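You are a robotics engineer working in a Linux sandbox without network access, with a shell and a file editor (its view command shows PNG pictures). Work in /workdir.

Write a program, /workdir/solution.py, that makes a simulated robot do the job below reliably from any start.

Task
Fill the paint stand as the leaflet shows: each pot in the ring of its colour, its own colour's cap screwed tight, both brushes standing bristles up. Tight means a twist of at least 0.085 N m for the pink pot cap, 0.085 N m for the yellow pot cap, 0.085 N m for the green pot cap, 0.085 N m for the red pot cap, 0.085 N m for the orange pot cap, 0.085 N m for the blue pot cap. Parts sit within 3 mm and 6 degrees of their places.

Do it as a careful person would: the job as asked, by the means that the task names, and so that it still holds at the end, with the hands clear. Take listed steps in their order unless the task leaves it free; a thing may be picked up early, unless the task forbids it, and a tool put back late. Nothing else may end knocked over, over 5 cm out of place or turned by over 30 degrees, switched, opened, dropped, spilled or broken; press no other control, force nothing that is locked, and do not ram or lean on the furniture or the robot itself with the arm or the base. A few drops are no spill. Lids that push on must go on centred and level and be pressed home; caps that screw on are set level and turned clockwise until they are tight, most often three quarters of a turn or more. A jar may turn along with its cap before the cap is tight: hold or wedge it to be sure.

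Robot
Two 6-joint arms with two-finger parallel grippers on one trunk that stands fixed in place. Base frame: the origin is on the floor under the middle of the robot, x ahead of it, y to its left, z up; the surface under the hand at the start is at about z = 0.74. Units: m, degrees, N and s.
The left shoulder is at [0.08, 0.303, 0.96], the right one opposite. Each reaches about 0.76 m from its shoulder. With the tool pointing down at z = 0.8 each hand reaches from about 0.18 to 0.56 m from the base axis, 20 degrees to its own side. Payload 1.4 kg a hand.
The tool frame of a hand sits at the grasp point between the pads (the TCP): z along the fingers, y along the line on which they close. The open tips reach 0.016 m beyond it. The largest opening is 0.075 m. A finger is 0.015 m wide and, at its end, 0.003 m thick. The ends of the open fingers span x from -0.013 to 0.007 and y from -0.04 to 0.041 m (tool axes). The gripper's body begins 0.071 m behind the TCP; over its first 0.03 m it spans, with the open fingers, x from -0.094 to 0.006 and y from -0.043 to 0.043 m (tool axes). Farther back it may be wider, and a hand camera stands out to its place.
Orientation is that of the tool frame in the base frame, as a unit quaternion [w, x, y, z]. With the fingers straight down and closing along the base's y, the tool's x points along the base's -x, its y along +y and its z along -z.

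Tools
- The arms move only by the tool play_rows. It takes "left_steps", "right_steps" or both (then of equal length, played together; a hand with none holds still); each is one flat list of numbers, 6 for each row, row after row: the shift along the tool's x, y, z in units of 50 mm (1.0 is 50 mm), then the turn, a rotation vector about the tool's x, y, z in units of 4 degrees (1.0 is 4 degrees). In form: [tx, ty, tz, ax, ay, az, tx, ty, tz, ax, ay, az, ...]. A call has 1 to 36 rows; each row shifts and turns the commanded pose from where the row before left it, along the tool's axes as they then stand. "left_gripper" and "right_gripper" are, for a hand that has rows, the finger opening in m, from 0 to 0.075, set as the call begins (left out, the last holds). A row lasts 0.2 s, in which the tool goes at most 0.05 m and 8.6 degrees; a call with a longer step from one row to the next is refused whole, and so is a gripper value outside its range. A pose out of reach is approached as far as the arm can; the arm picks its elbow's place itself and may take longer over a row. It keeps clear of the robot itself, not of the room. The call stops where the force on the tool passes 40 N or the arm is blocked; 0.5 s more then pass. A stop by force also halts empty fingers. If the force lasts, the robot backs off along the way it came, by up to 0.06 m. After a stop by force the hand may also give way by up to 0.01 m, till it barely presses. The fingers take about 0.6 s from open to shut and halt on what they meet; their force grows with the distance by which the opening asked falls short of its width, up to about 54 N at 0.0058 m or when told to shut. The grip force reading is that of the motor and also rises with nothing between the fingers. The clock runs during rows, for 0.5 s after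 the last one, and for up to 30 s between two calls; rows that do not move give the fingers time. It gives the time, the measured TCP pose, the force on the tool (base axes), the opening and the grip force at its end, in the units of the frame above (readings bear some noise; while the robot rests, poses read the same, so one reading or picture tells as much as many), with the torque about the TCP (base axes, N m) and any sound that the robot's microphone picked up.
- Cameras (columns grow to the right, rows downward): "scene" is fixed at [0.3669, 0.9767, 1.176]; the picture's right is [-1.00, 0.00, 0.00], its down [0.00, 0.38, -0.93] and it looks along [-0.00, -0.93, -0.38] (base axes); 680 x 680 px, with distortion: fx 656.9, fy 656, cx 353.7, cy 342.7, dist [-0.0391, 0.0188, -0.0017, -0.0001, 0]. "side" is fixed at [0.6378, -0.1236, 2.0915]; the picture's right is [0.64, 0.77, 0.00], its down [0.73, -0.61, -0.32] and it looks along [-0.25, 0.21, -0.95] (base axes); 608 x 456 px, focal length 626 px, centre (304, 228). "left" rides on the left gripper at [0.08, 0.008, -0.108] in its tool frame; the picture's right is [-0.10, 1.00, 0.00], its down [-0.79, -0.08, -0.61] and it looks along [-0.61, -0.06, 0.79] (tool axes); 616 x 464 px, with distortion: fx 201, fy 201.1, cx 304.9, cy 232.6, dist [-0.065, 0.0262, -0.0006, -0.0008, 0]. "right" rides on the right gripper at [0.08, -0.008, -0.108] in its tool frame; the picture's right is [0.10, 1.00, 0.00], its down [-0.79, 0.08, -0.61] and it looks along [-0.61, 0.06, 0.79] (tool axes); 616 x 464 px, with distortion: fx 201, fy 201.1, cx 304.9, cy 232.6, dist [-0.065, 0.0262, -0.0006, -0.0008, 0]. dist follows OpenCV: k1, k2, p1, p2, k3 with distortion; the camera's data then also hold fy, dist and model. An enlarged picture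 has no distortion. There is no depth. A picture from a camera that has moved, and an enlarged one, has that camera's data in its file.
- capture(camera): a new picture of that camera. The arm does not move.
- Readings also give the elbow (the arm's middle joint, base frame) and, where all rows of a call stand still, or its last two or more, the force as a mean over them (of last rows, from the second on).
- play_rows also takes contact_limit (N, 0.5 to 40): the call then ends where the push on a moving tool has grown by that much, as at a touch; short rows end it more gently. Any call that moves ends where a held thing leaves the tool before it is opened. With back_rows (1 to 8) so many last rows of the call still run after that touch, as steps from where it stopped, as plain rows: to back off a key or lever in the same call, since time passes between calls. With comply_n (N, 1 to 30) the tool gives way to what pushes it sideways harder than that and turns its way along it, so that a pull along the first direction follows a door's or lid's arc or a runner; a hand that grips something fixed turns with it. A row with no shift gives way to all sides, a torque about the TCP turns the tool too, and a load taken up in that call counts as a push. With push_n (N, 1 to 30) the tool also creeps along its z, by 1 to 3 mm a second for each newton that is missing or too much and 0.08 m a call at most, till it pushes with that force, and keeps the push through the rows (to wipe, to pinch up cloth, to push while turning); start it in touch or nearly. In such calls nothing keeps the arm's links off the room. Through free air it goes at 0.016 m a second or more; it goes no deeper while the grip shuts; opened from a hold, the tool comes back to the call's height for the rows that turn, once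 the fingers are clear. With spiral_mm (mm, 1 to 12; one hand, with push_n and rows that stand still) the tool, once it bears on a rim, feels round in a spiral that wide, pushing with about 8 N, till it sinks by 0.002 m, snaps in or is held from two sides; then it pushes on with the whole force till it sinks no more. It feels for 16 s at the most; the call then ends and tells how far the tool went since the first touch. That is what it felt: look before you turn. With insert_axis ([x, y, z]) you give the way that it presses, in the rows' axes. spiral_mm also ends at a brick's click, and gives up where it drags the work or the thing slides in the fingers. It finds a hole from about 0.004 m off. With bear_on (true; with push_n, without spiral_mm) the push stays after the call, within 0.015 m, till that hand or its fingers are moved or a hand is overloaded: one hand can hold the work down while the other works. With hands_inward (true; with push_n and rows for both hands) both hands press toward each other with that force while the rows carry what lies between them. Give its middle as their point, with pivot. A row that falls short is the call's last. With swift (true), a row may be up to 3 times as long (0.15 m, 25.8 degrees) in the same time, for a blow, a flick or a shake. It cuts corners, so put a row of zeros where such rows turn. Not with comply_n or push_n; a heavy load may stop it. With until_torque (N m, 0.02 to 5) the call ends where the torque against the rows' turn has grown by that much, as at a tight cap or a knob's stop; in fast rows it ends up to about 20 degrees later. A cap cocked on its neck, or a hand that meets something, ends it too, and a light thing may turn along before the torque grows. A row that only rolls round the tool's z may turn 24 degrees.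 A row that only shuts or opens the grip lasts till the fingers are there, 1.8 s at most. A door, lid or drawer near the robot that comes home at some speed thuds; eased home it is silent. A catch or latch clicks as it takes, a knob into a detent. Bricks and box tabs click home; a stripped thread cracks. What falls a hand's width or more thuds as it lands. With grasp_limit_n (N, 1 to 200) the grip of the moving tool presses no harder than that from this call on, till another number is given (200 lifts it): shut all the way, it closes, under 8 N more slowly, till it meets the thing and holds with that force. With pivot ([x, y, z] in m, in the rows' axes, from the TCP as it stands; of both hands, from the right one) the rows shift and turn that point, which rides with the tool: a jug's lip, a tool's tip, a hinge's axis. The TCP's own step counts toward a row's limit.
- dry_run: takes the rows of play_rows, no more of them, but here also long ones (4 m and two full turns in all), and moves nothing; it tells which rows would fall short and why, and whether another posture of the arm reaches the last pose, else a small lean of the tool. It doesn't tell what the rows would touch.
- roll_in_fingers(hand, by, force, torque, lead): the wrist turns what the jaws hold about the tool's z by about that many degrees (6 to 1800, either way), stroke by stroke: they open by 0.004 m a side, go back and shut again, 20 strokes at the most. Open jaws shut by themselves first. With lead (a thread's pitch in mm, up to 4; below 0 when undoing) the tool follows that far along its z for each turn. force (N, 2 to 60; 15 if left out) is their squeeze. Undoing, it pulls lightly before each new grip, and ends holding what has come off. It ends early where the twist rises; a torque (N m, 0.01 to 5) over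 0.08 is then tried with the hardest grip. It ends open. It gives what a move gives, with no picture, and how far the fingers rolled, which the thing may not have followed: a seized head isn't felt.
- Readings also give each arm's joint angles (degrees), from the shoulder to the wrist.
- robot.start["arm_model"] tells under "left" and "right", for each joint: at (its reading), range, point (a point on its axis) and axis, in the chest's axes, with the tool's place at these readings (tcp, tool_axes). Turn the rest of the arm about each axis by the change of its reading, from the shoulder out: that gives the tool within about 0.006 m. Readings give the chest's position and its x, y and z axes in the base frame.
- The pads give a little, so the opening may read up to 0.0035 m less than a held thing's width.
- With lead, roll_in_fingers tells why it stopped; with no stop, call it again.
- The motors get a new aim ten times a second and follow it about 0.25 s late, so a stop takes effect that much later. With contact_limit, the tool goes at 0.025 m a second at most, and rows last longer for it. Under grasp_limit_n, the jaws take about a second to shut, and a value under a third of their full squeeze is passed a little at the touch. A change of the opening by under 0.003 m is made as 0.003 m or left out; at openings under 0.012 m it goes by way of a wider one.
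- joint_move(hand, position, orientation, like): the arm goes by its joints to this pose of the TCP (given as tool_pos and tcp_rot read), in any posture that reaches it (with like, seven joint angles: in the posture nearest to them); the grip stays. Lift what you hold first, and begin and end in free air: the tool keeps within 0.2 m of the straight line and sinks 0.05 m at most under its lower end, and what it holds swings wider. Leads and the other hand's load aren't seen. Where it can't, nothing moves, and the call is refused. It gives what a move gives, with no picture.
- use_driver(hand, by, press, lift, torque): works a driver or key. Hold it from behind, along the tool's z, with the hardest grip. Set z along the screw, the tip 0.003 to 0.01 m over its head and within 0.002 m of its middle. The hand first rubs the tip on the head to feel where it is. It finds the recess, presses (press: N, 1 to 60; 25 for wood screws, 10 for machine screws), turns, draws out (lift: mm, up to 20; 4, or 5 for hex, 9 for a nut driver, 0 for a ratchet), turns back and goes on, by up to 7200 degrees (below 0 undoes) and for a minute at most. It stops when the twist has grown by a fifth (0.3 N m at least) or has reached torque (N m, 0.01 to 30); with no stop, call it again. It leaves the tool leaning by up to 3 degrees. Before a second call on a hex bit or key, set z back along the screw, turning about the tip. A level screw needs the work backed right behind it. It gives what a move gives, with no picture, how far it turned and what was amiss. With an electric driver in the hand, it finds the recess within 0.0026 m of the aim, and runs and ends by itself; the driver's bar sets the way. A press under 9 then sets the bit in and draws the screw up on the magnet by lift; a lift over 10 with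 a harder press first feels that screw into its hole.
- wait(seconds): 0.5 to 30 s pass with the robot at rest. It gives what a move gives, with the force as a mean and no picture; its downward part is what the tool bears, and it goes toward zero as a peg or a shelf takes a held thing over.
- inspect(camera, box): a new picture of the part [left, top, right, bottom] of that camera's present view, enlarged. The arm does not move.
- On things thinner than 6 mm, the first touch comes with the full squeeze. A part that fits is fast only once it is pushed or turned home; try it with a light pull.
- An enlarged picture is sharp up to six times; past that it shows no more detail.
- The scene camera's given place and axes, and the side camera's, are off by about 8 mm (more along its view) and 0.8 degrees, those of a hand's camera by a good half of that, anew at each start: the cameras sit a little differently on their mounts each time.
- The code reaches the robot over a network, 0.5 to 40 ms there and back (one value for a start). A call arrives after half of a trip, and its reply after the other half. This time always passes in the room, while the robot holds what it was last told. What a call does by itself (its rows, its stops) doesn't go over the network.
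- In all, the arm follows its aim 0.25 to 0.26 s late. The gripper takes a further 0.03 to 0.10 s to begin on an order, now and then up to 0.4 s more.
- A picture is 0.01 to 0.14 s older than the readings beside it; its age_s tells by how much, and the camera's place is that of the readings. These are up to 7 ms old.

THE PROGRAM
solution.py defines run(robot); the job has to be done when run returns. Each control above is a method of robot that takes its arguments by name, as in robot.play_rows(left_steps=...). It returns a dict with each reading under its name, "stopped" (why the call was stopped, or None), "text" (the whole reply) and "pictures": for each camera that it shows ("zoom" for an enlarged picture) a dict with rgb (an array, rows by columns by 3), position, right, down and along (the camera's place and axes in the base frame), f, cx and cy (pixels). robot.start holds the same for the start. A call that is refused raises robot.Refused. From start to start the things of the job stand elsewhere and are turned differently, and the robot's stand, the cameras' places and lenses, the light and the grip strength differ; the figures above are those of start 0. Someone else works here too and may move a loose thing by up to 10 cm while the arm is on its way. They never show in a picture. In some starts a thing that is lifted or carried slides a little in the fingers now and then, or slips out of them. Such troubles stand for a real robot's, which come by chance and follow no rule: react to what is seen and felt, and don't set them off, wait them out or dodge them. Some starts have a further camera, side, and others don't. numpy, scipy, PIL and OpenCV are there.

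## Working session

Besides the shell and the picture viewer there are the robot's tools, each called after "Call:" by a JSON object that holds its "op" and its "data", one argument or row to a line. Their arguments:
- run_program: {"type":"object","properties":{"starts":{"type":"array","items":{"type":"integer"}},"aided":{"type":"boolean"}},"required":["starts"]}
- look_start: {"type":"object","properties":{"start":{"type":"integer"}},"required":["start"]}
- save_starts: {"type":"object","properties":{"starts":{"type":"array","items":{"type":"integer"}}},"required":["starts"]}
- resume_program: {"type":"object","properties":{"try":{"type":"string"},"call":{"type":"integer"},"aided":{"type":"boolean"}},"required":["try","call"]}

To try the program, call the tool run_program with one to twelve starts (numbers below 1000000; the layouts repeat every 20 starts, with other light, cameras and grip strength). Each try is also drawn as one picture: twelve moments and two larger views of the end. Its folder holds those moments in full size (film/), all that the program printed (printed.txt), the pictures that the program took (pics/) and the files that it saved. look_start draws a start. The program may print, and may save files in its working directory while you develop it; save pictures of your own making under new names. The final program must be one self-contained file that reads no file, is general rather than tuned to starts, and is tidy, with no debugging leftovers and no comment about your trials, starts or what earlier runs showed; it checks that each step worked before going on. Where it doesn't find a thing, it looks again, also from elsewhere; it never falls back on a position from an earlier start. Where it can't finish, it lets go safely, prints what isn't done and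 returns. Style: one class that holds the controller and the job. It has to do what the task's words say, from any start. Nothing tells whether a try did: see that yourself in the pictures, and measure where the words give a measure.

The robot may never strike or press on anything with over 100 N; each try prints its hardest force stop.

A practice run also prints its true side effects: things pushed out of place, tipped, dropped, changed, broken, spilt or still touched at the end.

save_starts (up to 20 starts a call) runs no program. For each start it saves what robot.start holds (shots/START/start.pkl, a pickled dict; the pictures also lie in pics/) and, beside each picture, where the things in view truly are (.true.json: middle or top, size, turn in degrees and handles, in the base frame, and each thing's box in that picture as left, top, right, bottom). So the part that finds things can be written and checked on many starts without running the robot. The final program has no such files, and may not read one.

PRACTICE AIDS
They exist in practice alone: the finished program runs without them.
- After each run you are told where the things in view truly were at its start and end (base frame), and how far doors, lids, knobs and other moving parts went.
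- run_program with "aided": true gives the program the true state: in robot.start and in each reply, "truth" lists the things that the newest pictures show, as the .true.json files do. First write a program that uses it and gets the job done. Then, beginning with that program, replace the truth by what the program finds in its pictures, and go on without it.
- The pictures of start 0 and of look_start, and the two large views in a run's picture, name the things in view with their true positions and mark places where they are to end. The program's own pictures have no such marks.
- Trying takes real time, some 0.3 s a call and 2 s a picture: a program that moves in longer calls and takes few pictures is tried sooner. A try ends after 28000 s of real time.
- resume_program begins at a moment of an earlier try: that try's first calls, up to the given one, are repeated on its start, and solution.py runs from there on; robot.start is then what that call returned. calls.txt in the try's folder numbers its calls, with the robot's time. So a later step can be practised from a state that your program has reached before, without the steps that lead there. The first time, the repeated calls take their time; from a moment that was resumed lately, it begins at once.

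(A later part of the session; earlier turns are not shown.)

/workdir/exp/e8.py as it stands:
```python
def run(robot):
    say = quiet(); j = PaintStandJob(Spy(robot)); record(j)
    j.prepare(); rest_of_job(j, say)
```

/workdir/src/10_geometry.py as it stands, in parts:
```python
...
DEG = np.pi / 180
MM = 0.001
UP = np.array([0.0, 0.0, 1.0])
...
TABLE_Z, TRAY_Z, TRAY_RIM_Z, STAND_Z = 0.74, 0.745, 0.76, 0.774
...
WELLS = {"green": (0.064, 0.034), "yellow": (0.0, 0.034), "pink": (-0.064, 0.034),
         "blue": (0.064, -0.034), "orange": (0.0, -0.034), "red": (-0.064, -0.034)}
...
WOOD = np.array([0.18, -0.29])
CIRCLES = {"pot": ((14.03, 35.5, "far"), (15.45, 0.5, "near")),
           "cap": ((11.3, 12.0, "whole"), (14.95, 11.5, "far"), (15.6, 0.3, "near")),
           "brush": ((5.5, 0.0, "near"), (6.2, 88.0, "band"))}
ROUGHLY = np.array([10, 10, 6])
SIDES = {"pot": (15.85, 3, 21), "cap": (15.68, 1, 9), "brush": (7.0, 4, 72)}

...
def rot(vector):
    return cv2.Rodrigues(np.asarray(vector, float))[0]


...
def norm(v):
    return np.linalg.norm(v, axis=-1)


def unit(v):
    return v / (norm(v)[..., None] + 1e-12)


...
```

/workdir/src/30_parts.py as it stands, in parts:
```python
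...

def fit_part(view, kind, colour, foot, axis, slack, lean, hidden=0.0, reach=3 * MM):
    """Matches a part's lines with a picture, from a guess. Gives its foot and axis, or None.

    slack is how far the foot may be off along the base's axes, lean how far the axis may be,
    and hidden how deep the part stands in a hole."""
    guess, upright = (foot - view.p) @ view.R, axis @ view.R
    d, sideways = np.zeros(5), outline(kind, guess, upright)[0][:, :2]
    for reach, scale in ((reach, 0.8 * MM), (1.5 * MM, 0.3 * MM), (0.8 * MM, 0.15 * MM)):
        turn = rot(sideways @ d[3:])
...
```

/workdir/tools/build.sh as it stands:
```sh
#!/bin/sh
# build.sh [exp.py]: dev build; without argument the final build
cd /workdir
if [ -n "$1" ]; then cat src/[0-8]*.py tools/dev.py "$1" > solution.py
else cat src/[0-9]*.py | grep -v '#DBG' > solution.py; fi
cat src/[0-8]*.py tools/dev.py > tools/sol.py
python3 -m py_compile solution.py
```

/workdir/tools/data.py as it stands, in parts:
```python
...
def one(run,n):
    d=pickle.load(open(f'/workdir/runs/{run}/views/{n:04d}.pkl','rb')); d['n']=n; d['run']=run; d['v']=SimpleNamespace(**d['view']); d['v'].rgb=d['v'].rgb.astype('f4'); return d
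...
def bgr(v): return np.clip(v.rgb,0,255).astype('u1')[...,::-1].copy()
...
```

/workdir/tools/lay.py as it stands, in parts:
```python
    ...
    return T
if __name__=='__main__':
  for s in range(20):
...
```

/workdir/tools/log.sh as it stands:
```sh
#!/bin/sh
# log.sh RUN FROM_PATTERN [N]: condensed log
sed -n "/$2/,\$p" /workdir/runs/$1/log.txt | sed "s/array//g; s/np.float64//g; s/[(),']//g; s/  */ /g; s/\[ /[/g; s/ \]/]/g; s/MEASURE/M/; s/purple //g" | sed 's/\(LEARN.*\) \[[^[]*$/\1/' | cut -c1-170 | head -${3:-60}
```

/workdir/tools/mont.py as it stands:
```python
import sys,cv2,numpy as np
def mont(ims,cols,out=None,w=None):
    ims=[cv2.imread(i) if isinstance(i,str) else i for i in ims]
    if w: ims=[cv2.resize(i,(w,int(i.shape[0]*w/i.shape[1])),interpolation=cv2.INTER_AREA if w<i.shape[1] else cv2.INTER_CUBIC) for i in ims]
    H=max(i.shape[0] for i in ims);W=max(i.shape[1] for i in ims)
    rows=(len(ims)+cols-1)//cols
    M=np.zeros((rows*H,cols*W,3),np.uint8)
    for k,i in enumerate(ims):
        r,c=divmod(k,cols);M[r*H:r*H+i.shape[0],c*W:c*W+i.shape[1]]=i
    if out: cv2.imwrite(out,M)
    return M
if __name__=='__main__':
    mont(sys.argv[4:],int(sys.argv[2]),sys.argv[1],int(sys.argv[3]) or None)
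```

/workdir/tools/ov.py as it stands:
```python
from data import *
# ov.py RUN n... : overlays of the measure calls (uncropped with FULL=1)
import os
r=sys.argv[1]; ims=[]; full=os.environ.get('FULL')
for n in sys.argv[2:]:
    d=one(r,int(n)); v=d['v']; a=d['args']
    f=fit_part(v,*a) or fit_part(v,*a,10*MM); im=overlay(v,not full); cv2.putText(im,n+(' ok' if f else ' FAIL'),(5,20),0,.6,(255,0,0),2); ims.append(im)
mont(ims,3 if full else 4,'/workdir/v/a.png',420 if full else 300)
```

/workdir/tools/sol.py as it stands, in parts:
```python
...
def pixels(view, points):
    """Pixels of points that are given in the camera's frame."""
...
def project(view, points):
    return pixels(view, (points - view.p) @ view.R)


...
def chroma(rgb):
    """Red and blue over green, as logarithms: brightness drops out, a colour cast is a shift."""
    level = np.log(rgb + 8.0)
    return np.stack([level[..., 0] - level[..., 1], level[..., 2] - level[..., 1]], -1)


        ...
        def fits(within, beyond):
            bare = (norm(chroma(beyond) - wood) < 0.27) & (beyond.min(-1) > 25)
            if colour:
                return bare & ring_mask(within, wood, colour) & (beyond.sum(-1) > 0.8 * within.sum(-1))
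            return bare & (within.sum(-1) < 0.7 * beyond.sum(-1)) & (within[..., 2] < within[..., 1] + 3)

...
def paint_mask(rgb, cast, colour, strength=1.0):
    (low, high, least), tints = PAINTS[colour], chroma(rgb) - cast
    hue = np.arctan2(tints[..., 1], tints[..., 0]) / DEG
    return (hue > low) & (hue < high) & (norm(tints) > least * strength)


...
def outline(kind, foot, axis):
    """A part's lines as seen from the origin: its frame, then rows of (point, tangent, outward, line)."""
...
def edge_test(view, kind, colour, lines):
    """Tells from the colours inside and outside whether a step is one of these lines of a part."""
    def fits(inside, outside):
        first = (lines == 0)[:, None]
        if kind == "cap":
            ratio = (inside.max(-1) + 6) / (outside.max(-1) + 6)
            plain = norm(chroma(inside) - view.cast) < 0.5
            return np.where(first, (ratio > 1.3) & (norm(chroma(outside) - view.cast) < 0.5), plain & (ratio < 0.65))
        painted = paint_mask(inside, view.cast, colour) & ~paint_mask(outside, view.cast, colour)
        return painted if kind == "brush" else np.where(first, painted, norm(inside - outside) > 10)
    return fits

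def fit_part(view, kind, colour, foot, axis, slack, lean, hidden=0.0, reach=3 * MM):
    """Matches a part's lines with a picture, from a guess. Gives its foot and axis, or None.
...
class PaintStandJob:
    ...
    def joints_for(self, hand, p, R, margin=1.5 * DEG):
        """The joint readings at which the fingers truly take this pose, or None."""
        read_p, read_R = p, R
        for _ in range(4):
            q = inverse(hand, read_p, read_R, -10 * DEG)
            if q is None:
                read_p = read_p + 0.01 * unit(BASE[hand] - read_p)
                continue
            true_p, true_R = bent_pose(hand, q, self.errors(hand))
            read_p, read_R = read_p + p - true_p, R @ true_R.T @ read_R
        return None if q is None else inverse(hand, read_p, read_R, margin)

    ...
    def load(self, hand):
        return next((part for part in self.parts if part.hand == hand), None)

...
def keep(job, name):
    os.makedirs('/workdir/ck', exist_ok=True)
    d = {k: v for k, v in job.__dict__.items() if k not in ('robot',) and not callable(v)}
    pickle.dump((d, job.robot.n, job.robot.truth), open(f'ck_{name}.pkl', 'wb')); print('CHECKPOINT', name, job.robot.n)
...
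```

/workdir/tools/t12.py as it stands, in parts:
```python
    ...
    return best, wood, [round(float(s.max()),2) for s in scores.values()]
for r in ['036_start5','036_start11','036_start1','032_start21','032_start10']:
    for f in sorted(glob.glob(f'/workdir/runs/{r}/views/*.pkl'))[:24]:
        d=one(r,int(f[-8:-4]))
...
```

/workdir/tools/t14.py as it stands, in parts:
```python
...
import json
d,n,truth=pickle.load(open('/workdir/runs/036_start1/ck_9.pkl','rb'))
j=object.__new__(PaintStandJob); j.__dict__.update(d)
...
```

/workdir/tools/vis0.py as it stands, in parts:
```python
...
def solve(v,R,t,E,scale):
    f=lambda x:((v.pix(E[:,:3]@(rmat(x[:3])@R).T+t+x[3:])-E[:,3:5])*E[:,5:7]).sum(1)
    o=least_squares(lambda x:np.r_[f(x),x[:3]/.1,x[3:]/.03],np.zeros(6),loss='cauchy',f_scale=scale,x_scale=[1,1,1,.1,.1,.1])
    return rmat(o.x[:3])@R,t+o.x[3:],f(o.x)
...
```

Call:
{"op": "run_program", "data": {
  "starts": [5,10,8,17],
  "aided": true
}}

```text
start 5: the program ran to its end; ended at 515 s after 437 calls; force stops 0; side effects: none; picture: runs/041_start5/film.png
truly, at the start (base frame, m): paint stand middle [0.571, -0.091, 0.757], turned 160.0 degrees; pink paint pot middle [0.583, 0.3, 0.763], turned -22.0 degrees; yellow paint pot middle [0.431, 0.25, 0.763], turned -122.0 degrees; green paint pot middle [0.553, 0.209, 0.763], turned 56.0 degrees; red paint pot middle [0.611, 0.215, 0.763], turned 3.0 degrees; orange paint pot middle [0.459, 0.165, 0.763], turned -97.0 degrees; blue paint pot middle [0.507, 0.275, 0.763], turned -72.0 degrees; chubby brush middle [0.51, -0.396, 0.762], turned -88.0 degrees; chubby brush middle [0.511, -0.442, 0.762], turned -88.0 degrees; pink pot cap middle [0.444, -0.349, 0.751], turned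 -128.0 degrees; yellow pot cap middle [0.596, -0.344, 0.751], turned -48.0 degrees; green pot cap middle [0.502, -0.293, 0.751], turned -108.0 degrees; red pot cap middle [0.426, -0.296, 0.751], turned -148.0 degrees; orange pot cap middle [0.52, -0.347, 0.751], turned -88.0 degrees; blue pot cap middle [0.578, -0.291, 0.751], turned -68.0 degrees; pot tray middle [0.521, 0.232, 0.747], turned -72.0 degrees
truly, at the end (base frame, m): paint stand middle [0.571, -0.091, 0.757], turned 160.0 degrees; pink paint pot middle [0.619, -0.145, 0.779], turned -80.0 degrees; yellow paint pot middle [0.559, -0.124, 0.779], turned -169.0 degrees; green paint pot middle [0.499, -0.101, 0.779], turned 24.0 degrees; red paint pot middle [0.611, 0.215, 0.763], turned 3.0 degrees; orange paint pot middle [0.459, 0.165, 0.763], turned -97.0 degrees; blue paint pot middle [0.528, -0.04, 0.784], turned -94.0 degrees; chubby brush middle [0.51, -0.396, 0.762], turned -88.0 degrees; chubby brush middle [0.511, -0.442, 0.762], turned -88.0 degrees; pink pot cap middle [0.444, -0.349, 0.751], turned -128.0 degrees; yellow pot cap middle [0.596, -0.344, 0.751], turned -48.0 degrees; green pot cap middle [0.502, -0.293, 0.751], turned -108.0 degrees; red pot cap middle [0.426, -0.296, 0.751], turned -148.0 degrees; orange pot cap middle [0.52, -0.347, 0.751], turned -88.0 degrees; blue pot cap middle [0.578, -0.291, 0.751], turned -68.0 degrees; pink plug middle [0.627, 0.523, 0.746], turned -90.0 degrees
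DONE 3 [(215, 'the blue pot does not go in'), (232, 'the blue pot is not seen in its place'), (236, 'the blue pot is not seen in its place'), (239, 'the blue pot is not seen in its place'), (305, 'the blue pot is not found'), (371, 'the blue pot is not found'), (437, 'the blue pot is not found')]

start 10: the program ran to its end; ended at 1413 s after 901 calls; force stops 0; side effects: none; picture: runs/041_start10/film.png
truly, at the start (base frame, m): paint stand middle [0.579, -0.087, 0.757], turned 20.0 degrees; pink paint pot middle [0.639, 0.259, 0.763], turned -52.0 degrees; yellow paint pot middle [0.482, 0.292, 0.763], turned -152.0 degrees; green paint pot middle [0.519, 0.223, 0.763], turned -94.0 degrees; red paint pot middle [0.62, 0.171, 0.763], turned -27.0 degrees; orange paint pot middle [0.463, 0.204, 0.763], turned -127.0 degrees; blue paint pot middle [0.56, 0.275, 0.763], turned -102.0 degrees; chubby brush middle [0.513, -0.407, 0.762], turned -90.0 degrees; chubby brush middle [0.512, -0.453, 0.762], turned -90.0 degrees; pink pot cap middle [0.449, -0.357, 0.751], turned -130.0 degrees; yellow pot cap middle [0.601, -0.359, 0.751], turned -50.0 degrees; green pot cap middle [0.509, -0.304, 0.751], turned -110.0 degrees; red pot cap middle [0.433, -0.303, 0.751], turned -150.0 degrees; orange pot cap middle [0.525, -0.358, 0.751], turned -90.0 degrees; blue pot cap middle [0.585, -0.304, 0.751], turned -70.0 degrees; cap tray middle [0.517, -0.372, 0.75], turned -90.0 degrees
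truly, at the end (base frame, m): paint stand middle [0.58, -0.086, 0.757], turned 20.0 degrees; pink paint pot middle [0.508, -0.076, 0.779], turned -7.0 degrees; yellow paint pot middle [0.567, -0.054, 0.779], turned -116.0 degrees; green paint pot middle [0.627, -0.033, 0.779], turned 159.0 degrees; red paint pot middle [0.532, -0.14, 0.779], turned -1.0 degrees; orange paint pot middle [0.591, -0.118, 0.779], turned -91.0 degrees; blue paint pot middle [0.652, -0.096, 0.779], turned -115.0 degrees; chubby brush middle [0.454, -0.097, 0.815], turned 35.0 degrees; chubby brush middle [0.683, -0.013, 0.815], turned -17.0 degrees; pink pot cap middle [0.508, -0.076, 0.794], turned 33.0 degrees; yellow pot cap middle [0.567, -0.054, 0.794], turned 103.0 degrees; green pot cap middle [0.627, -0.033, 0.794], turned -99.0 degrees; red pot cap middle [0.532, -0.14, 0.794], turned -26.0 degrees; orange pot cap middle [0.591, -0.118, 0.794], turned 63.0 degrees; blue pot cap middle [0.652, -0.096, 0.794], turned 28.0 degrees; cap tray middle [0.517, -0.369, 0.75], turned -91.0 degrees
DONE 14 [(157, 'the pink pot does not go in'), (339, 'the fingers did not shut on the cap')]

start 8: the program ran to its end; ended at 1166 s after 675 calls; force stops 0; side effects: none; picture: runs/041_start8/film.png
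truly, at the start (base frame, m): paint stand middle [0.363, 0.077, 0.757], turned 167.0 degrees; pink paint pot middle [0.399, 0.391, 0.763], turned -50.0 degrees; yellow paint pot middle [0.241, 0.42, 0.763], turned -150.0 degrees; green paint pot middle [0.304, 0.317, 0.763], turned -75.0 degrees; red paint pot middle [0.383, 0.303, 0.763], turned -25.0 degrees; orange paint pot middle [0.225, 0.332, 0.763], turned -125.0 degrees; blue paint pot middle [0.3, 0.391, 0.763], turned -10.0 degrees; chubby brush middle [0.321, -0.248, 0.762], turned -86.0 degrees; chubby brush middle [0.324, -0.294, 0.762], turned -86.0 degrees; pink pot cap middle [0.254, -0.203, 0.751], turned -126.0 degrees; yellow pot cap middle [0.406, -0.193, 0.751], turned -46.0 degrees; green pot cap middle [0.311, -0.145, 0.751], turned -106.0 degrees; red pot cap middle [0.235, -0.15, 0.751], turned -146.0 degrees; orange pot cap middle [0.33, -0.198, 0.751], turned -86.0 degrees; blue pot cap middle [0.387, -0.141, 0.751], turned -66.0 degrees; pot tray middle [0.312, 0.361, 0.747], turned -100.0 degrees
truly, at the end (base frame, m): paint stand middle [0.364, 0.077, 0.757], turned 166.0 degrees; pink paint pot middle [0.418, 0.029, 0.779], turned -40.0 degrees; yellow paint pot middle [0.357, 0.043, 0.779], turned 160.0 degrees; green paint pot middle [0.294, 0.059, 0.779], turned -87.0 degrees; red paint pot middle [0.435, 0.095, 0.779], turned 17.0 degrees; orange paint pot middle [0.372, 0.11, 0.779], turned -38.0 degrees; blue paint pot middle [0.31, 0.125, 0.779], turned -14.0 degrees; chubby brush middle [0.238, 0.072, 0.815], turned -15.0 degrees; chubby brush middle [0.475, 0.015, 0.815], turned -64.0 degrees; pink pot cap middle [0.418, 0.029, 0.794], turned -48.0 degrees; yellow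 pot cap middle [0.357, 0.043, 0.794], turned 41.0 degrees; green pot cap middle [0.294, 0.059, 0.794], turned 14.0 degrees; red pot cap middle [0.435, 0.095, 0.794], turned 26.0 degrees; orange pot cap middle [0.372, 0.11, 0.794], turned 4.0 degrees; blue pot cap middle [0.31, 0.125, 0.794], turned 74.0 degrees; blue plug middle [0.427, -0.513, 0.746], turned -90.0 degrees
DONE 14

start 17: the program ran to its end; ended at 1136 s after 681 calls; force stops 0; side effects: none; picture: runs/041_start17/film.png
truly, at the start (base frame, m): paint stand middle [0.532, 0.113, 0.757], turned -92.0 degrees; pink paint pot middle [0.576, 0.479, 0.763], turned -31.0 degrees; yellow paint pot middle [0.418, 0.453, 0.763], turned -131.0 degrees; green paint pot middle [0.508, 0.413, 0.763], turned 130.0 degrees; red paint pot middle [0.591, 0.39, 0.763], turned -6.0 degrees; orange paint pot middle [0.433, 0.364, 0.763], turned -106.0 degrees; blue paint pot middle [0.497, 0.466, 0.763], turned -81.0 degrees; chubby brush middle [0.485, -0.202, 0.762], turned -93.0 degrees; chubby brush middle [0.483, -0.248, 0.762], turned -93.0 degrees; pink pot cap middle [0.423, -0.15, 0.751], turned -133.0 degrees; yellow pot cap middle [0.575, -0.157, 0.751], turned -53.0 degrees; green pot cap middle [0.485, -0.099, 0.751], turned -113.0 degrees; red pot cap middle [0.41, -0.096, 0.751], turned -153.0 degrees; orange pot cap middle [0.499, -0.154, 0.751], turned -93.0 degrees; blue pot cap middle [0.561, -0.102, 0.751], turned -73.0 degrees; green plug middle [0.577, -0.403, 0.746], turned -90.0 degrees
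truly, at the end (base frame, m): paint stand middle [0.534, 0.112, 0.757], turned -92.0 degrees; pink paint pot middle [0.569, 0.176, 0.779], turned 4.0 degrees; yellow paint pot middle [0.568, 0.111, 0.779], turned -123.0 degrees; green paint pot middle [0.566, 0.047, 0.779], turned 119.0 degrees; red paint pot middle [0.502, 0.177, 0.779], turned 28.0 degrees; orange paint pot middle [0.5, 0.113, 0.779], turned -65.0 degrees; blue paint pot middle [0.498, 0.049, 0.779], turned -63.0 degrees; chubby brush middle [0.485, -0.202, 0.762], turned -93.0 degrees; chubby brush middle [0.483, -0.248, 0.762], turned -93.0 degrees; pink pot cap middle [0.569, 0.176, 0.794], turned 17.0 degrees; yellow pot cap middle [0.568, 0.111, 0.794], turned 141.0 degrees; green pot cap middle [0.566, 0.047, 0.794], turned 12.0 degrees; red pot cap middle [0.502, 0.177, 0.794], turned -9.0 degrees; orange pot cap middle [0.5, 0.113, 0.794], turned 38.0 degrees; blue pot cap middle [0.498, 0.049, 0.794], turned 53.0 degrees; pot tray middle [0.504, 0.422, 0.747], turned -81.0 degrees
DONE 12 [(92, 'the left hand met something on its way'), (93, 'the yellow pot slipped out of the fingers'), (681, 'no hand can bring the purple brush to its place'), (681, 'no hand can bring the purple brush to its place'), (681, 'no hand can bring the purple brush to its place'), (681, 'no hand can bring the purple brush to its place'), (681, 'no hand can bring the purple brush to its place')]
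```

```bash
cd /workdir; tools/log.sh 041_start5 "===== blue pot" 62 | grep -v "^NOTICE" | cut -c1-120
```

```text
===== blue pot
ROUTE blue pot 2.5 left 0.024 30 -2 []
M 175 blue pot [10 10 6] [7.4 -0.9 -4.2] 0.6
M 177 blue pot [10 10 6] [1.4 -0. 1.1] 0.8
AT 178 [-0.2 0.5 -1.5]
CLASP 179 blue pot 0.0309
M 181 blue pot 3 3 3 [2.5 0.4 1.3] 1.4
SIGHT 183 LEARN left 0 [0. -0. 0.05] [0.8 0.4 -0.1] 1.2
M 184 blue pot 3 3 3 None
M 184 blue pot 3 3 3 None
SIGHT 186 LEARN left 0 [0.01 -0.22 0.06] [-1.6 0.4 -0.3] 3.8
M 187 blue pot 3 3 3 None
M 187 blue pot 3 3 3 None
INSERT 188 [0.1 -2. 9.6]
SIGHT 189 LEARN left 0 [-0.05 -0.12 0.13] [-0.8 1.1 -0.2] 2.8
M 190 blue pot 3 3 0.05 None
M 190 blue pot 3 3 0.05 None
SIGHT 192 LEARN left 0 [0.14 -0.06 0.06] [-0.7 -1.3 0.1] 2.1
INSERT 193 [0.1 -0.8 8.2]
SIGHT 194 LEARN left 0 [-0.03 -0.1 0.08] [-0.6 1.1 -0.2] 2.3
M 195 blue pot 3 3 0.05 None
M 195 blue pot 3 3 0.05 None
SIGHT 197 LEARN left 0 [0.09 -0.09 0.07] [-0.9 -1.1 0.2] 2.3
INSERT 198 [0.7 -2.7 8.4]
SIGHT 199 LEARN left 0 [-0. 0. 0.04] [0.2 0.7 -0.3] 1.2
M 200 blue pot 3 3 0.05 None
M 200 blue pot 3 3 0.05 None
SIGHT 202 LEARN left 0 [0.13 0. 0.02] [0.4 -1.1 0.1] 1.5
INSERT 203 [1.3 -1.8 8.2]
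SIGHT 204 LEARN left 0 [-0.09 0.04 0.01] [0.7 1.2 -0.1] 1.7
M 205 blue pot 3 3 0.05 None
M 205 blue pot 3 3 0.05 None
SIGHT 207 LEARN left 0 [0.09 -0.07 0.05] [-0.9 -1. 0.2] 2.0
INSERT 208 [-0.4 -0.5 8.2]
SIGHT 209 LEARN left 0 [-0.06 0.01 0.07] [0.1 1.1 -0.2] 1.4
M 210 blue pot 3 3 0.05 None
M 210 blue pot 3 3 0.05 None
SIGHT 212 LEARN left 0 [0.11 0.08 0.06] [0.5 -1.1 0.1] 1.8
INSERT 213 [1. -0.6 8.1]
SIGHT 214 LEARN left 0 [-0.03 0.04 0.03] [0.5 1.1 -0.2] 1.8
M 215 blue pot 3 3 0.05 None
M 215 blue pot 3 3 0.05 None
Setback: the blue pot does not go in
SIGHT 217 LEARN left 0 [-0.02 0.13 -0.1] [1.2 0.8 0.3] 2.8
M 218 blue pot 3 3 3 [1.2 -1.6 -0.7] 2.0
SIGHT 220 LEARN left 0 [0.05 0.12 -0.03] [1.3 -0.5 0.4] 2.4
M 221 blue pot 3 3 3 None
M 221 blue pot 3 3 3 [-4.5 2.2 -1.7] 0.8
INSERT 222 [-0.4 -0.9 7.]
SIGHT 223 LEARN left 0 [0.02 -0.06 -0.02] [-0.7 0.3 -0.2] 0.9
M 224 blue pot 3 3 0.05 None
M 224 blue pot 3 3 0.05 None
SIGHT 226 LEARN left 0 [0.12 -0.2 0.14] [-2.3 -1.7 -0.3] 9.5
INSERT 227 [-0.2 -0.9 5.8]
SEATED 228 [0.3 -0.4 5.9]
SIGHT 231 LEARN left 0 [0.03 0.05 0.01] [-0.2 -0.8 0.] 1.0
M 232 blue pot 1.2 1.2 5 None
M 232 blue pot 1.2 1.2 5 None
Setback: the blue pot is not seen in its place
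SIGHT 235 LEARN right 0 [-0.06 -0.06 -0.2] [0. -0.1 1.3] 5.1
M 236 blue pot 1.2 1.2 5 None
```

```bash
cd /workdir && tools/log.sh 041_start17 "===== yellow pot" 22 | cut -c1-200; echo; tools/log.sh 041_start10 "===== pink pot" 48 | cut -c1-110
```

```text
===== yellow pot
ROUTE yellow pot 1.7 left 0.023 25 24 []
NOTICE 84 left [yellow pot]
M 85 yellow pot [10 10 6] [1.7 1.3 1.2] 0.7
M 87 yellow pot [10 10 6] [2.3 1. -1.6] 0.9
AT 88 [1.6 -0.6 -0.2]
CLASP 89 yellow pot 0.0306
M 91 yellow pot 3 3 3 [-0.2 0.1 2.1] 1.2
STOP 92 play_rows stopped in row 7 left hand: the held thing left the tool; the commanded pose is now the measured one
Setback: the left hand met something on its way
Setback: the yellow pot slipped out of the fingers
NOTICE 95 left [orange pot]
NOTICE 96 left [orange pot]
NOTICE 97 left []
NOTICE 99 left [yellow pot orange pot red pot]
ROUTE yellow pot 3.3 left 0.023 25 3 []
NOTICE 102 left [yellow pot blue pot orange pot]
M 103 yellow pot [10 10 6] [3. 0. -0.7] 0.2
M 105 yellow pot [10 10 6] [-0.2 0.6 0.7] 0.6
AT 106 [0.7 -0.5 -0.6]
CLASP 107 yellow pot 0.031
M 109 yellow pot 3 3 3 [1.5 0.1 1.] 0.7

===== pink pot
ROUTE pink pot 3.1 left 0.024 30 -5 []
NOTICE 116 left [pink pot blue pot]
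M 117 pink pot [10 10 6] [2.5 -0.5 -0.6] 1.7
M 119 pink pot [10 10 6] [6.8 -3.2 -5.7] 1.2
AT 120 [0.9 1. -0.4]
CLASP 121 pink pot 0.0304
M 123 pink pot 3 3 3 [-0. -0.7 3.] 1.9
SIGHT 125 LEARN left 0 [0.08 0.13 -0.] [1.6 -0.7 -0.6] 3.6
M 126 pink pot 3 3 3 [-0.5 0.3 0.2] 1.4
SIGHT 128 LEARN left 0 [0.13 0.06 0.06] [0.7 -1.1 -0.3] 2.1
M 129 pink pot 3 3 3 [-0.3 0.3 0.2] 0.5
INSERT 130 [1.7 -1.5 9.6]
SIGHT 131 LEARN left 0 [-0.02 0.01 0.07] [0.1 0.8 -0.2] 1.5
M 132 pink pot 3 3 0.05 None
M 132 pink pot 3 3 0.05 None
SIGHT 134 LEARN left 0 [0.18 -0.07 0.08] [-1.1 -1.8 0.1] 4.9
INSERT 135 [1.3 -1.7 9.1]
SIGHT 136 LEARN left 0 [-0.01 -0.11 0.15] [-1. 0.8 0.] 3.6
M 137 pink pot 3 3 0.05 None
M 137 pink pot 3 3 0.05 None
SIGHT 139 LEARN left 0 [0.14 -0.04 0.1] [-1.3 -1.3 0.] 4.1
INSERT 140 [1.8 -1.8 9.5]
SIGHT 141 LEARN left 0 [-0. -0.02 0.12] [-0.4 0.8 0.] 2.1
M 142 pink pot 3 3 0.05 None
M 142 pink pot 3 3 0.05 None
SIGHT 144 LEARN left 0 [0.17 0.01 0.05] [-0.2 -1.7 0.1] 3.1
INSERT 145 [1.5 -1.5 9.2]
SIGHT 146 LEARN left 0 [0.01 0.03 0.07] [-0.2 0.6 -0.1] 1.0
M 147 pink pot 3 3 0.05 None
M 147 pink pot 3 3 0.05 None
SIGHT 149 LEARN left 0 [0.14 -0.04 0.06] [-0.9 -1.6 0.3] 3.9
INSERT 150 [0.6 -1.3 8.9]
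SIGHT 151 LEARN left 0 [-0.01 -0.02 0.12] [-0.2 1. 0.] 2.4
M 152 pink pot 3 3 0.05 None
M 152 pink pot 3 3 0.05 None
SIGHT 154 LEARN left 0 [0.16 0.06 -0.01] [-0.1 -1.6 0.] 2.6
INSERT 155 [1.3 -1.4 9.1]
SIGHT 156 LEARN left 0 [-0. 0. 0.11] [-0. 0.7 -0.1] 1.7
M 157 pink pot 3 3 0.05 None
M 157 pink pot 3 3 0.05 None
Setback: the pink pot does not go in
SIGHT 159 LEARN left 0 [-0.02 0.09 -0.05] [1.4 -0.1 0.4] 2.6
M 160 pink pot 3 3 3 [0.2 0.1 -0.3] 2.9
SIGHT 162 LEARN left 0 [0.14 0.08 -0.01] [1.2 -1.3 0.2] 3.3
M 163 pink pot 3 3 3 [-0.9 0.3 0.2] 1.9
INSERT 164 [4.4 -2.5 10.3]
SIGHT 165 LEARN left 0 [-0.06 -0.03 0.07] [0.3 0.6 0.1] 1.4
```

```bash
cd /workdir && python3 tools/ov.py 041_start5 181 184 190 232 && cp v/a.png v/a1.png && python3 tools/ov.py 041_start10 126 129 132 137 && python3 tools/mont.py v/a.png 1 1200 v/a1.png v/a.png
```

```text
(no output)
```

View /workdir/v/a.png

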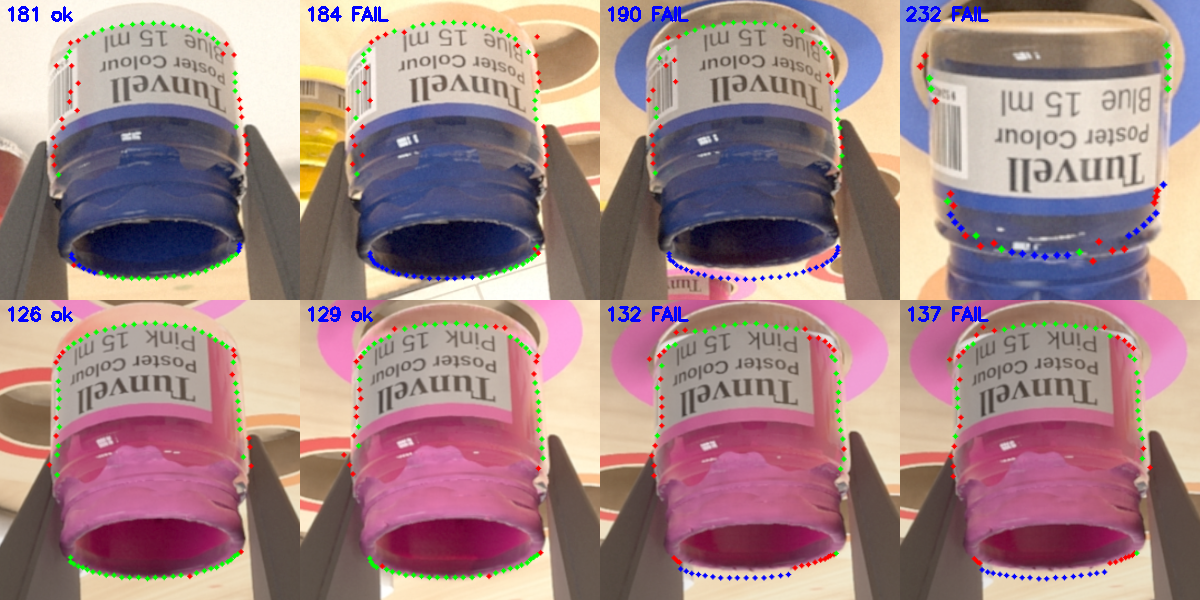

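```bash
cd /workdir && cat > tools/t15.py <<'E'
from data import *
import random
def pots(runs):
    for r in runs:
        for f in sorted(glob.glob(f'/workdir/runs/{r}/views/*.pkl')):
            d=one(r,int(f[-8:-4]))
            if d['by']=='measure' and d['args'][0]=='pot': yield d
def crop(d,size=200):
    v=d['v']; foot=d['args'][2]; c=project(v,foot+.018*UP); h=v.f[0]*.028/norm(foot+.018*UP-v.p)
    return cv2.warpAffine(bgr(v),np.array([[-size/2/h,0,size/2+c[0]*size/2/h],[0,-size/2/h,size/2+c[1]*size/2/h]]),(size,size),flags=cv2.INTER_AREA)
if __name__=='__main__':
    D=[d for d in pots(['041_start5','041_start10','041_start8','041_start17','036_start11','036_start1']) if d['args'][4][0]==.003 and d['args'][4][2]==.003]
    pickle.dump([(d['run'],d['n']) for d in D],open('/tmp/held.pkl','wb')); print(len(D))
    random.seed(3); ims=[]
    for k in range(3):
        for c in WELLS:
            d=random.choice([d for d in D if d['args'][1]==c]); im=crop(d); cv2.putText(im,d['run'][9:]+':%d'%d['n'],(2,12),0,.4,(255,0,0),1); ims.append(im)
    mont(ims,6,'/workdir/v/a.png',200)
E
python3 tools/t15.py
```

```text
113
```

View /workdir/v/a.png

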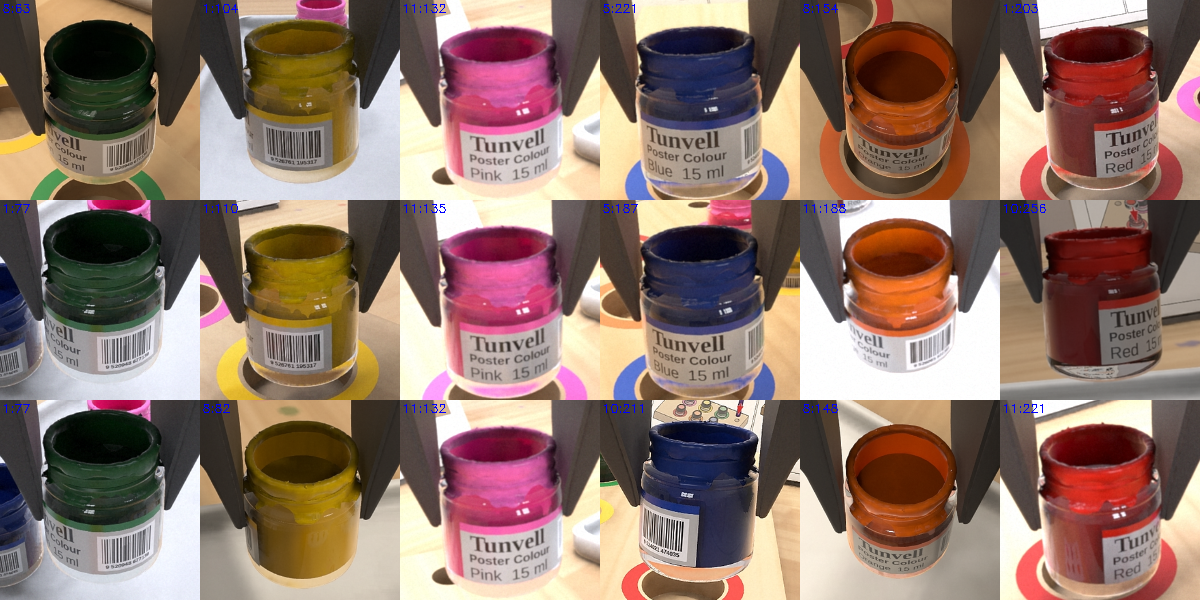

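```bash
cd /workdir && python3 - <<'E'
def sub(path, old, new, count=1):
    s = open(path).read(); assert old in s, (path, old); open(path, 'w').write(s.replace(old, new, count))
g, p = 'src/10_geometry.py', 'src/30_parts.py'
sub(g, '"pot": ((14.03, 35.5, "far"), (15.45, 0.5, "near")),', '"pot": ((14.03, 35.5, "far"), (15.9, 16.3, "near"), (14.4, 3.0, "near")),')
sub(g, 'SIDES = {"pot": (15.85, 3, 21), "cap"', 'SIDES = {"pot": (14.03, 34, 35), "cap"')
sub(p, '''        painted = paint_mask(inside, view.cast, colour) & ~paint_mask(outside, view.cast, colour)
        return painted if kind == "brush" else np.where(first, painted, norm(inside - outside) > 10)
''', '''        return paint_mask(inside, view.cast, colour) & ~paint_mask(outside, view.cast, colour)
''')
sub(p, '''    def fits(inside, outside):
        first = (lines == 0)[:, None]
        if kind == "cap":
''', '''    def fits(inside, outside):
        if kind == "cap":
            first = (lines == 0)[:, None]
''')
E
tools/build.sh exp/e8.py; cat > tools/t16.py <<'E'
from t15 import *
import sol
from scipy.sparse import lil_matrix
runs=['041_start5','041_start10','041_start8','041_start17','036_start11','036_start1']
D=[]
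for d in pots(runs):
    a=list(d['args'][:6]); v=d['v']
    if d['run'].startswith('036'): v.cast=np.array([0,.05])
    well=a[4][0]<.0025
    if well: a[4]=np.array([1.,1.,.2])*MM
    elif a[4][2]<.001: continue
    f=fit_part(v,*a,.013*well,4*MM)
    if f is None: continue
    rows,uv,n,off,sh,good,seen,m=v.dbg
    k=np.zeros(len(rows),bool); k[seen]=abs(m)<.9*MM; k&=rows[:,9]>=0
    foot=(f[0]-v.p)@v.R; ax=f[1]@v.R; frame,_=outline('pot',foot,ax)
    v.rgb=None
    D.append(dict(v=v,foot=foot,frame=frame,rows=rows[k],px=(uv+off[:,None]*n)[k],n=n[k],sh=sh[k],well=well,guess=a[2],id=(d['run'],d['n'],a[1])))
pickle.dump(D,open('/tmp/D.pkl','wb')); print(len(D),sum(d['well'] for d in D))
E
python3 tools/t16.py; cat > tools/t17.py <<'E'
from data import *
D=pickle.load(open('/tmp/D.pkl','rb'))
def res(d,g,x):
    r=d['rows']; L=r[:,9].astype(int); sp=unit(r[:,:3]*[1,1,0]); P=(sp*g[2*L,None]+UP*g[2*L+1,None])*MM
    Rr=rot(d['frame'][:,:2]@x[3:]*DEG); foot=d['foot']+x[:3]*MM
    m=((pixels(d['v'],foot+P@d['frame'].T@Rr.T)-d['px'])*d['n']).sum(1)/d['sh']/MM
    w=d['v'].p+d['v'].R@foot-d['guess']; lean=d['v'].R@Rr@d['frame'][:,2]
    return m, np.r_[w/MM/([1,1,.3] if d['well'] else [10,10,10]), lean[:2]/DEG/(.7 if d['well'] else 3)]
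g=np.array([14.03,35.5,15.9,16.3,14.4,3.0]); g0=g.copy(); X=[np.zeros(5) for d in D]
for it in range(8):
    H=np.diag(1/np.array([1,.1,.1,3,1,3.])**2); b=H@(g0-g); keep=[]
    for d,x in zip(D,X):
        m,_=res(d,g,x); w=.35/.2/np.sqrt(1+(m/.25)**2)
        f=lambda g,x:(lambda m,p:np.r_[m*w,p])(*res(d,g,x)); r=f(g,x)
        A=np.array([(f(g+1e-4*e,x)-r)/1e-4 for e in np.eye(6)]).T; B=np.array([(f(g,x+1e-4*e)-r)/1e-4 for e in np.eye(5)]).T
        Bp=np.linalg.pinv(B); Q=A-B@Bp@A; H+=Q.T@Q; b-=Q.T@r; keep.append((A,Bp,r))
    dg=np.linalg.solve(H,b); g=g+dg
    for x,(A,Bp,r) in zip(X,keep): x-=Bp@(r+A@dg)
print(g, np.sqrt(np.diag(np.linalg.inv(H))))
for c in WELLS:
    o=[]
    for L in range(3):
        m=np.concatenate([res(d,g,x)[0][d['rows'][:,9]==L] for d,x in zip(D,X) if d['id'][2]==c]); o.append('%d %.2f+-%.2f'%(len(m),np.median(m),m.std()))
    print(c,o)
E
python3 tools/t17.py
```

```text
259 74
[14.2896 35.4871 15.9455 18.1388 14.2013  3.483 ] [0.0228 0.069  0.037  0.1109 0.1381 0.1914]
green ['1233 0.00+-0.15', '458 0.01+-0.28', '40 0.03+-0.21']
yellow ['1521 0.00+-0.16', '567 -0.01+-0.47', '153 0.00+-0.38']
pink ['1378 -0.00+-0.20', '862 0.00+-0.35', '39 0.13+-0.41']
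blue ['1224 0.00+-0.12', '590 0.01+-0.21', '6 0.42+-0.42']
orange ['1026 0.01+-0.18', '502 0.01+-0.37', '82 0.02+-0.35']
red ['1065 0.00+-0.15', '328 -0.01+-0.51', '168 -0.02+-0.33']
```

```bash
cd /workdir && sed -i 's/"pot": ((14.03, 35.5, "far"), (15.9, 16.3, "near"), (14.4, 3.0, "near"))/"pot": ((14.3, 35.5, "far"), (15.95, 18.1, "near"), (14.2, 3.5, "near"))/; s/"pot": (14.03, 34, 35)/"pot": (14.3, 34, 35)/' src/10_geometry.py && tools/build.sh exp/e8.py && python3 tools/t16.py && sed -i 's/g=np.array(\[14.03,35.5,15.9,16.3,14.4,3.0\])/g=np.array([14.3,35.5,15.95,18.1,14.2,3.5])/' tools/t17.py && python3 tools/t17.py; python3 tools/ov.py 041_start5 181 184 190 221 && cp v/a.png v/a1.png && python3 tools/ov.py 041_start8 63 82 148 154 && cp v/a.png v/a2.png && python3 tools/ov.py 041_start10 129 132 211 256 && python3 tools/mont.py v/a.png 1 1100 v/a1.png v/a2.png v/a.png
```

```text
259 76
[14.3217 35.4678 16.0552 18.815  14.1136  3.3788] [0.0217 0.0682 0.0381 0.1012 0.1353 0.1734]
green ['1238 -0.00+-0.13', '546 -0.01+-0.25', '37 0.01+-0.25']
yellow ['1520 0.01+-0.15', '651 0.01+-0.27', '164 -0.00+-0.35']
pink ['1453 -0.00+-0.22', '949 0.01+-0.26', '36 0.11+-0.40']
blue ['1201 -0.00+-0.12', '642 0.00+-0.17', '6 0.03+-0.06']
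orange ['1019 0.01+-0.17', '583 0.01+-0.23', '89 0.02+-0.42']
red ['1081 0.01+-0.13', '539 0.01+-0.27', '169 -0.00+-0.35']
```

View /workdir/v/a.png

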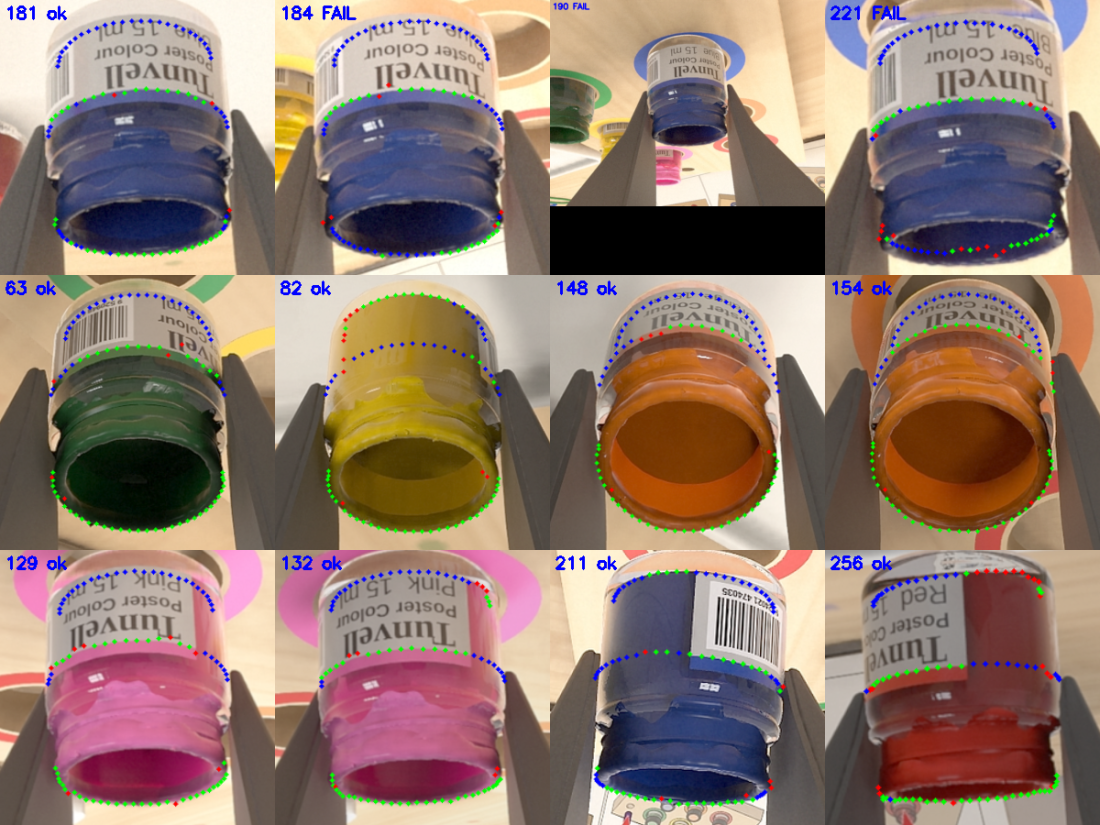

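```bash
cd /workdir && python3 - <<'E'
def sub(path, old, new, count=1):
    s = open(path).read(); assert old in s, (path, old); open(path, 'w').write(s.replace(old, new, count))
def between(path, start, end, new):
    s = open(path).read(); a = s.index(start); b = s.index(end, a) if end else len(s); open(path, 'w').write(s[:a] + new + s[b:])
g, p = 'src/10_geometry.py', 'src/30_parts.py'
sub(g, '"pot": ((14.3, 35.5, "far"), (15.95, 18.1, "near"), (14.2, 3.5, "near"))', '"pot": ((14.3, 35.5, "far"), (16.0, 19.2, "near"), (14.2, 3.3, "near"), (16.0, 4.8, "near"))')
between(p, '    def fits(inside, outside):', 'def fit_part', '''    line = lines[:, None]

    def fits(inside, outside):
        ratio = (inside.max(-1) + 6) / (outside.max(-1) + 6)
        tint_inside, tint_outside = (norm(chroma(rgb) - view.cast) for rgb in (inside, outside))
        if kind == "cap":
            return np.where(line == 0, (ratio > 1.3) & (tint_outside < 0.5), (tint_inside < 0.5) & (ratio < 0.65))
        painted, bare = paint_mask(inside, view.cast, colour), ~paint_mask(outside, view.cast, colour)
        if kind == "brush":
            return painted & bare
        # A pot's rim may be too dark to show its colour. Its last line is the lower edge of its white label.
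        label = ~painted & (tint_inside < 0.4) & (ratio > 0.45) & (ratio < 1.7) & (norm(inside - outside) > 10)
        return np.where(line == 3, label, (painted | (line <= 0) & (ratio < 0.5)) & bare)
    return fits


''')
sub('tools/t17.py', 'g=np.array([14.3,35.5,15.95,18.1,14.2,3.5])', "g=np.array([c[:2] for c in CIRCLES['pot']]).ravel()")
sub('tools/t17.py', '[1,.1,.1,3,1,3.]', '[1,.1,.1,3,1,3.,.1,3]')
sub('tools/t17.py', 'np.eye(6)', 'np.eye(8)')
sub('tools/t17.py', 'range(3)', 'range(4)')
sub('tools/t17.py', 'range(8)', 'range(10)')
E
tools/build.sh exp/e8.py && python3 tools/t16.py && python3 tools/t17.py
```

```text
264 76
[14.3476 35.4494 16.125  18.9929 14.8723  4.0334 15.9758  4.6783] [0.0212 0.068  0.0379 0.0995 0.1164 0.154  0.0352 0.1026]
green ['1350 -0.00+-0.15', '540 -0.01+-0.28', '43 -0.02+-0.20', '599 0.00+-0.36']
yellow ['1551 0.01+-0.15', '664 0.01+-0.30', '165 0.02+-0.38', '631 -0.01+-0.35']
pink ['1465 -0.00+-0.22', '844 0.00+-0.30', '32 0.03+-0.50', '737 0.00+-0.37']
blue ['1333 -0.00+-0.16', '648 -0.00+-0.20', '3 0.14+-0.03', '645 0.01+-0.39']
orange ['1031 0.00+-0.17', '579 0.00+-0.25', '84 0.03+-0.43', '473 0.00+-0.35']
red ['1086 0.01+-0.15', '539 0.01+-0.29', '175 0.01+-0.44', '463 0.00+-0.37']
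```

```bash
cd /workdir && sed -i 's/"pot": ((14.3, 35.5, "far"), (16.0, 19.2, "near"), (14.2, 3.3, "near"), (16.0, 4.8, "near"))/"pot": ((14.35, 35.5, "far"), (16.1, 19.05, "near"), (14.9, 4.1, "near"), (16.0, 4.7, "near"))/; s/"pot": (14.3, 34, 35)/"pot": (14.35, 34, 35)/' src/10_geometry.py && tools/build.sh exp/e8.py && python3 tools/t16.py && python3 tools/t17.py | head -1; cat > tools/t18.py <<'E'
from t15 import *
runs=['041_start5','041_start10','041_start8','041_start17','036_start11','036_start1']
rng=np.random.default_rng(0); G={}; fails=[]; W=[]
for d in pots(runs):
    a=list(d['args'][:6]); v=d['v']
    if d['run'].startswith('036'): v.cast=np.array([0,.05])
    well=a[4][0]<.0025
    if well:
        a[4]=np.array([1.2,1.2,5])*MM; f=fit_part(v,*a,.013) or fit_part(v,*a,.013,.01)
        if f: W.append((f[0]-a[2])/MM)
    else:
        rest=a[4][2]<.001
        if rest: a[4]=np.array([3,3,3])*MM
        f=fit_part(v,*a) or fit_part(v,*a,0,.01)
        if f and a[4][0]<.005:
            f=fit_part(v,a[0],a[1],*f,*a[4:]) or f
            p,R=d['pose']; G.setdefault((d['run'],a[1]),[]).append((d['n'],(f[0]-p)@R/MM,(f[0][2]-STAND_Z)/MM if rest else None))
    if f is None: fails.append((d['run'][4:],d['n'],a[1]))
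print('fails',fails); print('wells',np.mean(W,0),np.std(W,0),np.abs(W).max(0))
for k,x in G.items():
    if k[0]<'04': continue
    P=np.array([p for _,p,_ in x]); print(k[0][4:],k[1],len(x),P[:4].mean(0).round(1),'sd',P[:4].std(0).round(1),'rest z',[round(float(z),1) for _,_,z in x if z is not None][:4])
E
python3 tools/t18.py
```

```text
264 76
[14.3465 35.4457 16.1446 18.9884 15.0684  4.2464 15.9607  4.6815] [0.0212 0.068  0.0379 0.0995 0.121  0.1544 0.0351 0.1026]
fails [('start5', 236, 'blue'), ('start5', 239, 'blue')]
wells [-0.0349 -0.0401  0.067 ] [0.3603 0.3523 0.9164] [1.0618 0.9693 7.6539]
start5 green 3 [13.2 -0.  29.2] sd [0.1 0.1 0.1] rest z []
start5 yellow 5 [ 4.1  0.1 31.8] sd [1.3 0.1 1.9] rest z []
start5 pink 7 [ 6.4  0.3 31.2] sd [2.7 0.5 1.6] rest z [-1.5, -0.8]
start5 blue 12 [ 8.9  0.1 32.3] sd [2.8 0.2 3.2] rest z [-3.6, -4.0, -3.9, -2.0]
start10 green 3 [13.7 -0.1 29.9] sd [0.2 0.  0.3] rest z []
start10 yellow 3 [12.3  0.2 29.2] sd [0.3 0.  0.3] rest z []
start10 pink 14 [15.6 -0.5 26.2] sd [2.9 0.3 3.2] rest z [-0.6, -0.6, -0.6, -0.5]
start10 blue 5 [14.4  0.1 28.1] sd [1.4 0.  1.4] rest z []
start10 orange 3 [15.8 -0.  27.1] sd [0.2 0.1 0.2] rest z []
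start10 red 3 [20.2  0.2 24.9] sd [0.  0.  0.1] rest z []
start8 green 3 [ 0.1 -0.1 32.6] sd [0.2 0.1 0.2] rest z []
start8 yellow 3 [ 5.1 -0.1 29.9] sd [0.1 0.1 0.1] rest z []
start8 pink 3 [ 3.5 -0.  32. ] sd [0.1 0.1 0. ] rest z []
start8 blue 3 [ 1.6 -0.1 32.8] sd [0.1 0.1 0.1] rest z []
start8 orange 3 [-4.  -0.1 34.4] sd [0.1 0.2 0.1] rest z []
start8 red 3 [ 1.8  0.1 30.7] sd [0.  0.1 0. ] rest z []
start17 green 3 [ 9.7  0.1 29.5] sd [0.6 0.2 0.7] rest z []
start17 yellow 4 [ 5.4 -0.1 32. ] sd [0.3 0.1 0.4] rest z []
start17 pink 3 [ 5.3  0.  31.8] sd [0.2 0.1 0.2] rest z []
start17 blue 3 [ 3.2  0.1 30.7] sd [1.8 0.1 2.9] rest z []
start17 orange 3 [-0.5 -0.2 33. ] sd [0.1 0.  0.1] rest z []
start17 red 3 [ 5.   0.1 29.1] sd [0.1 0.1 0. ] rest z []
```

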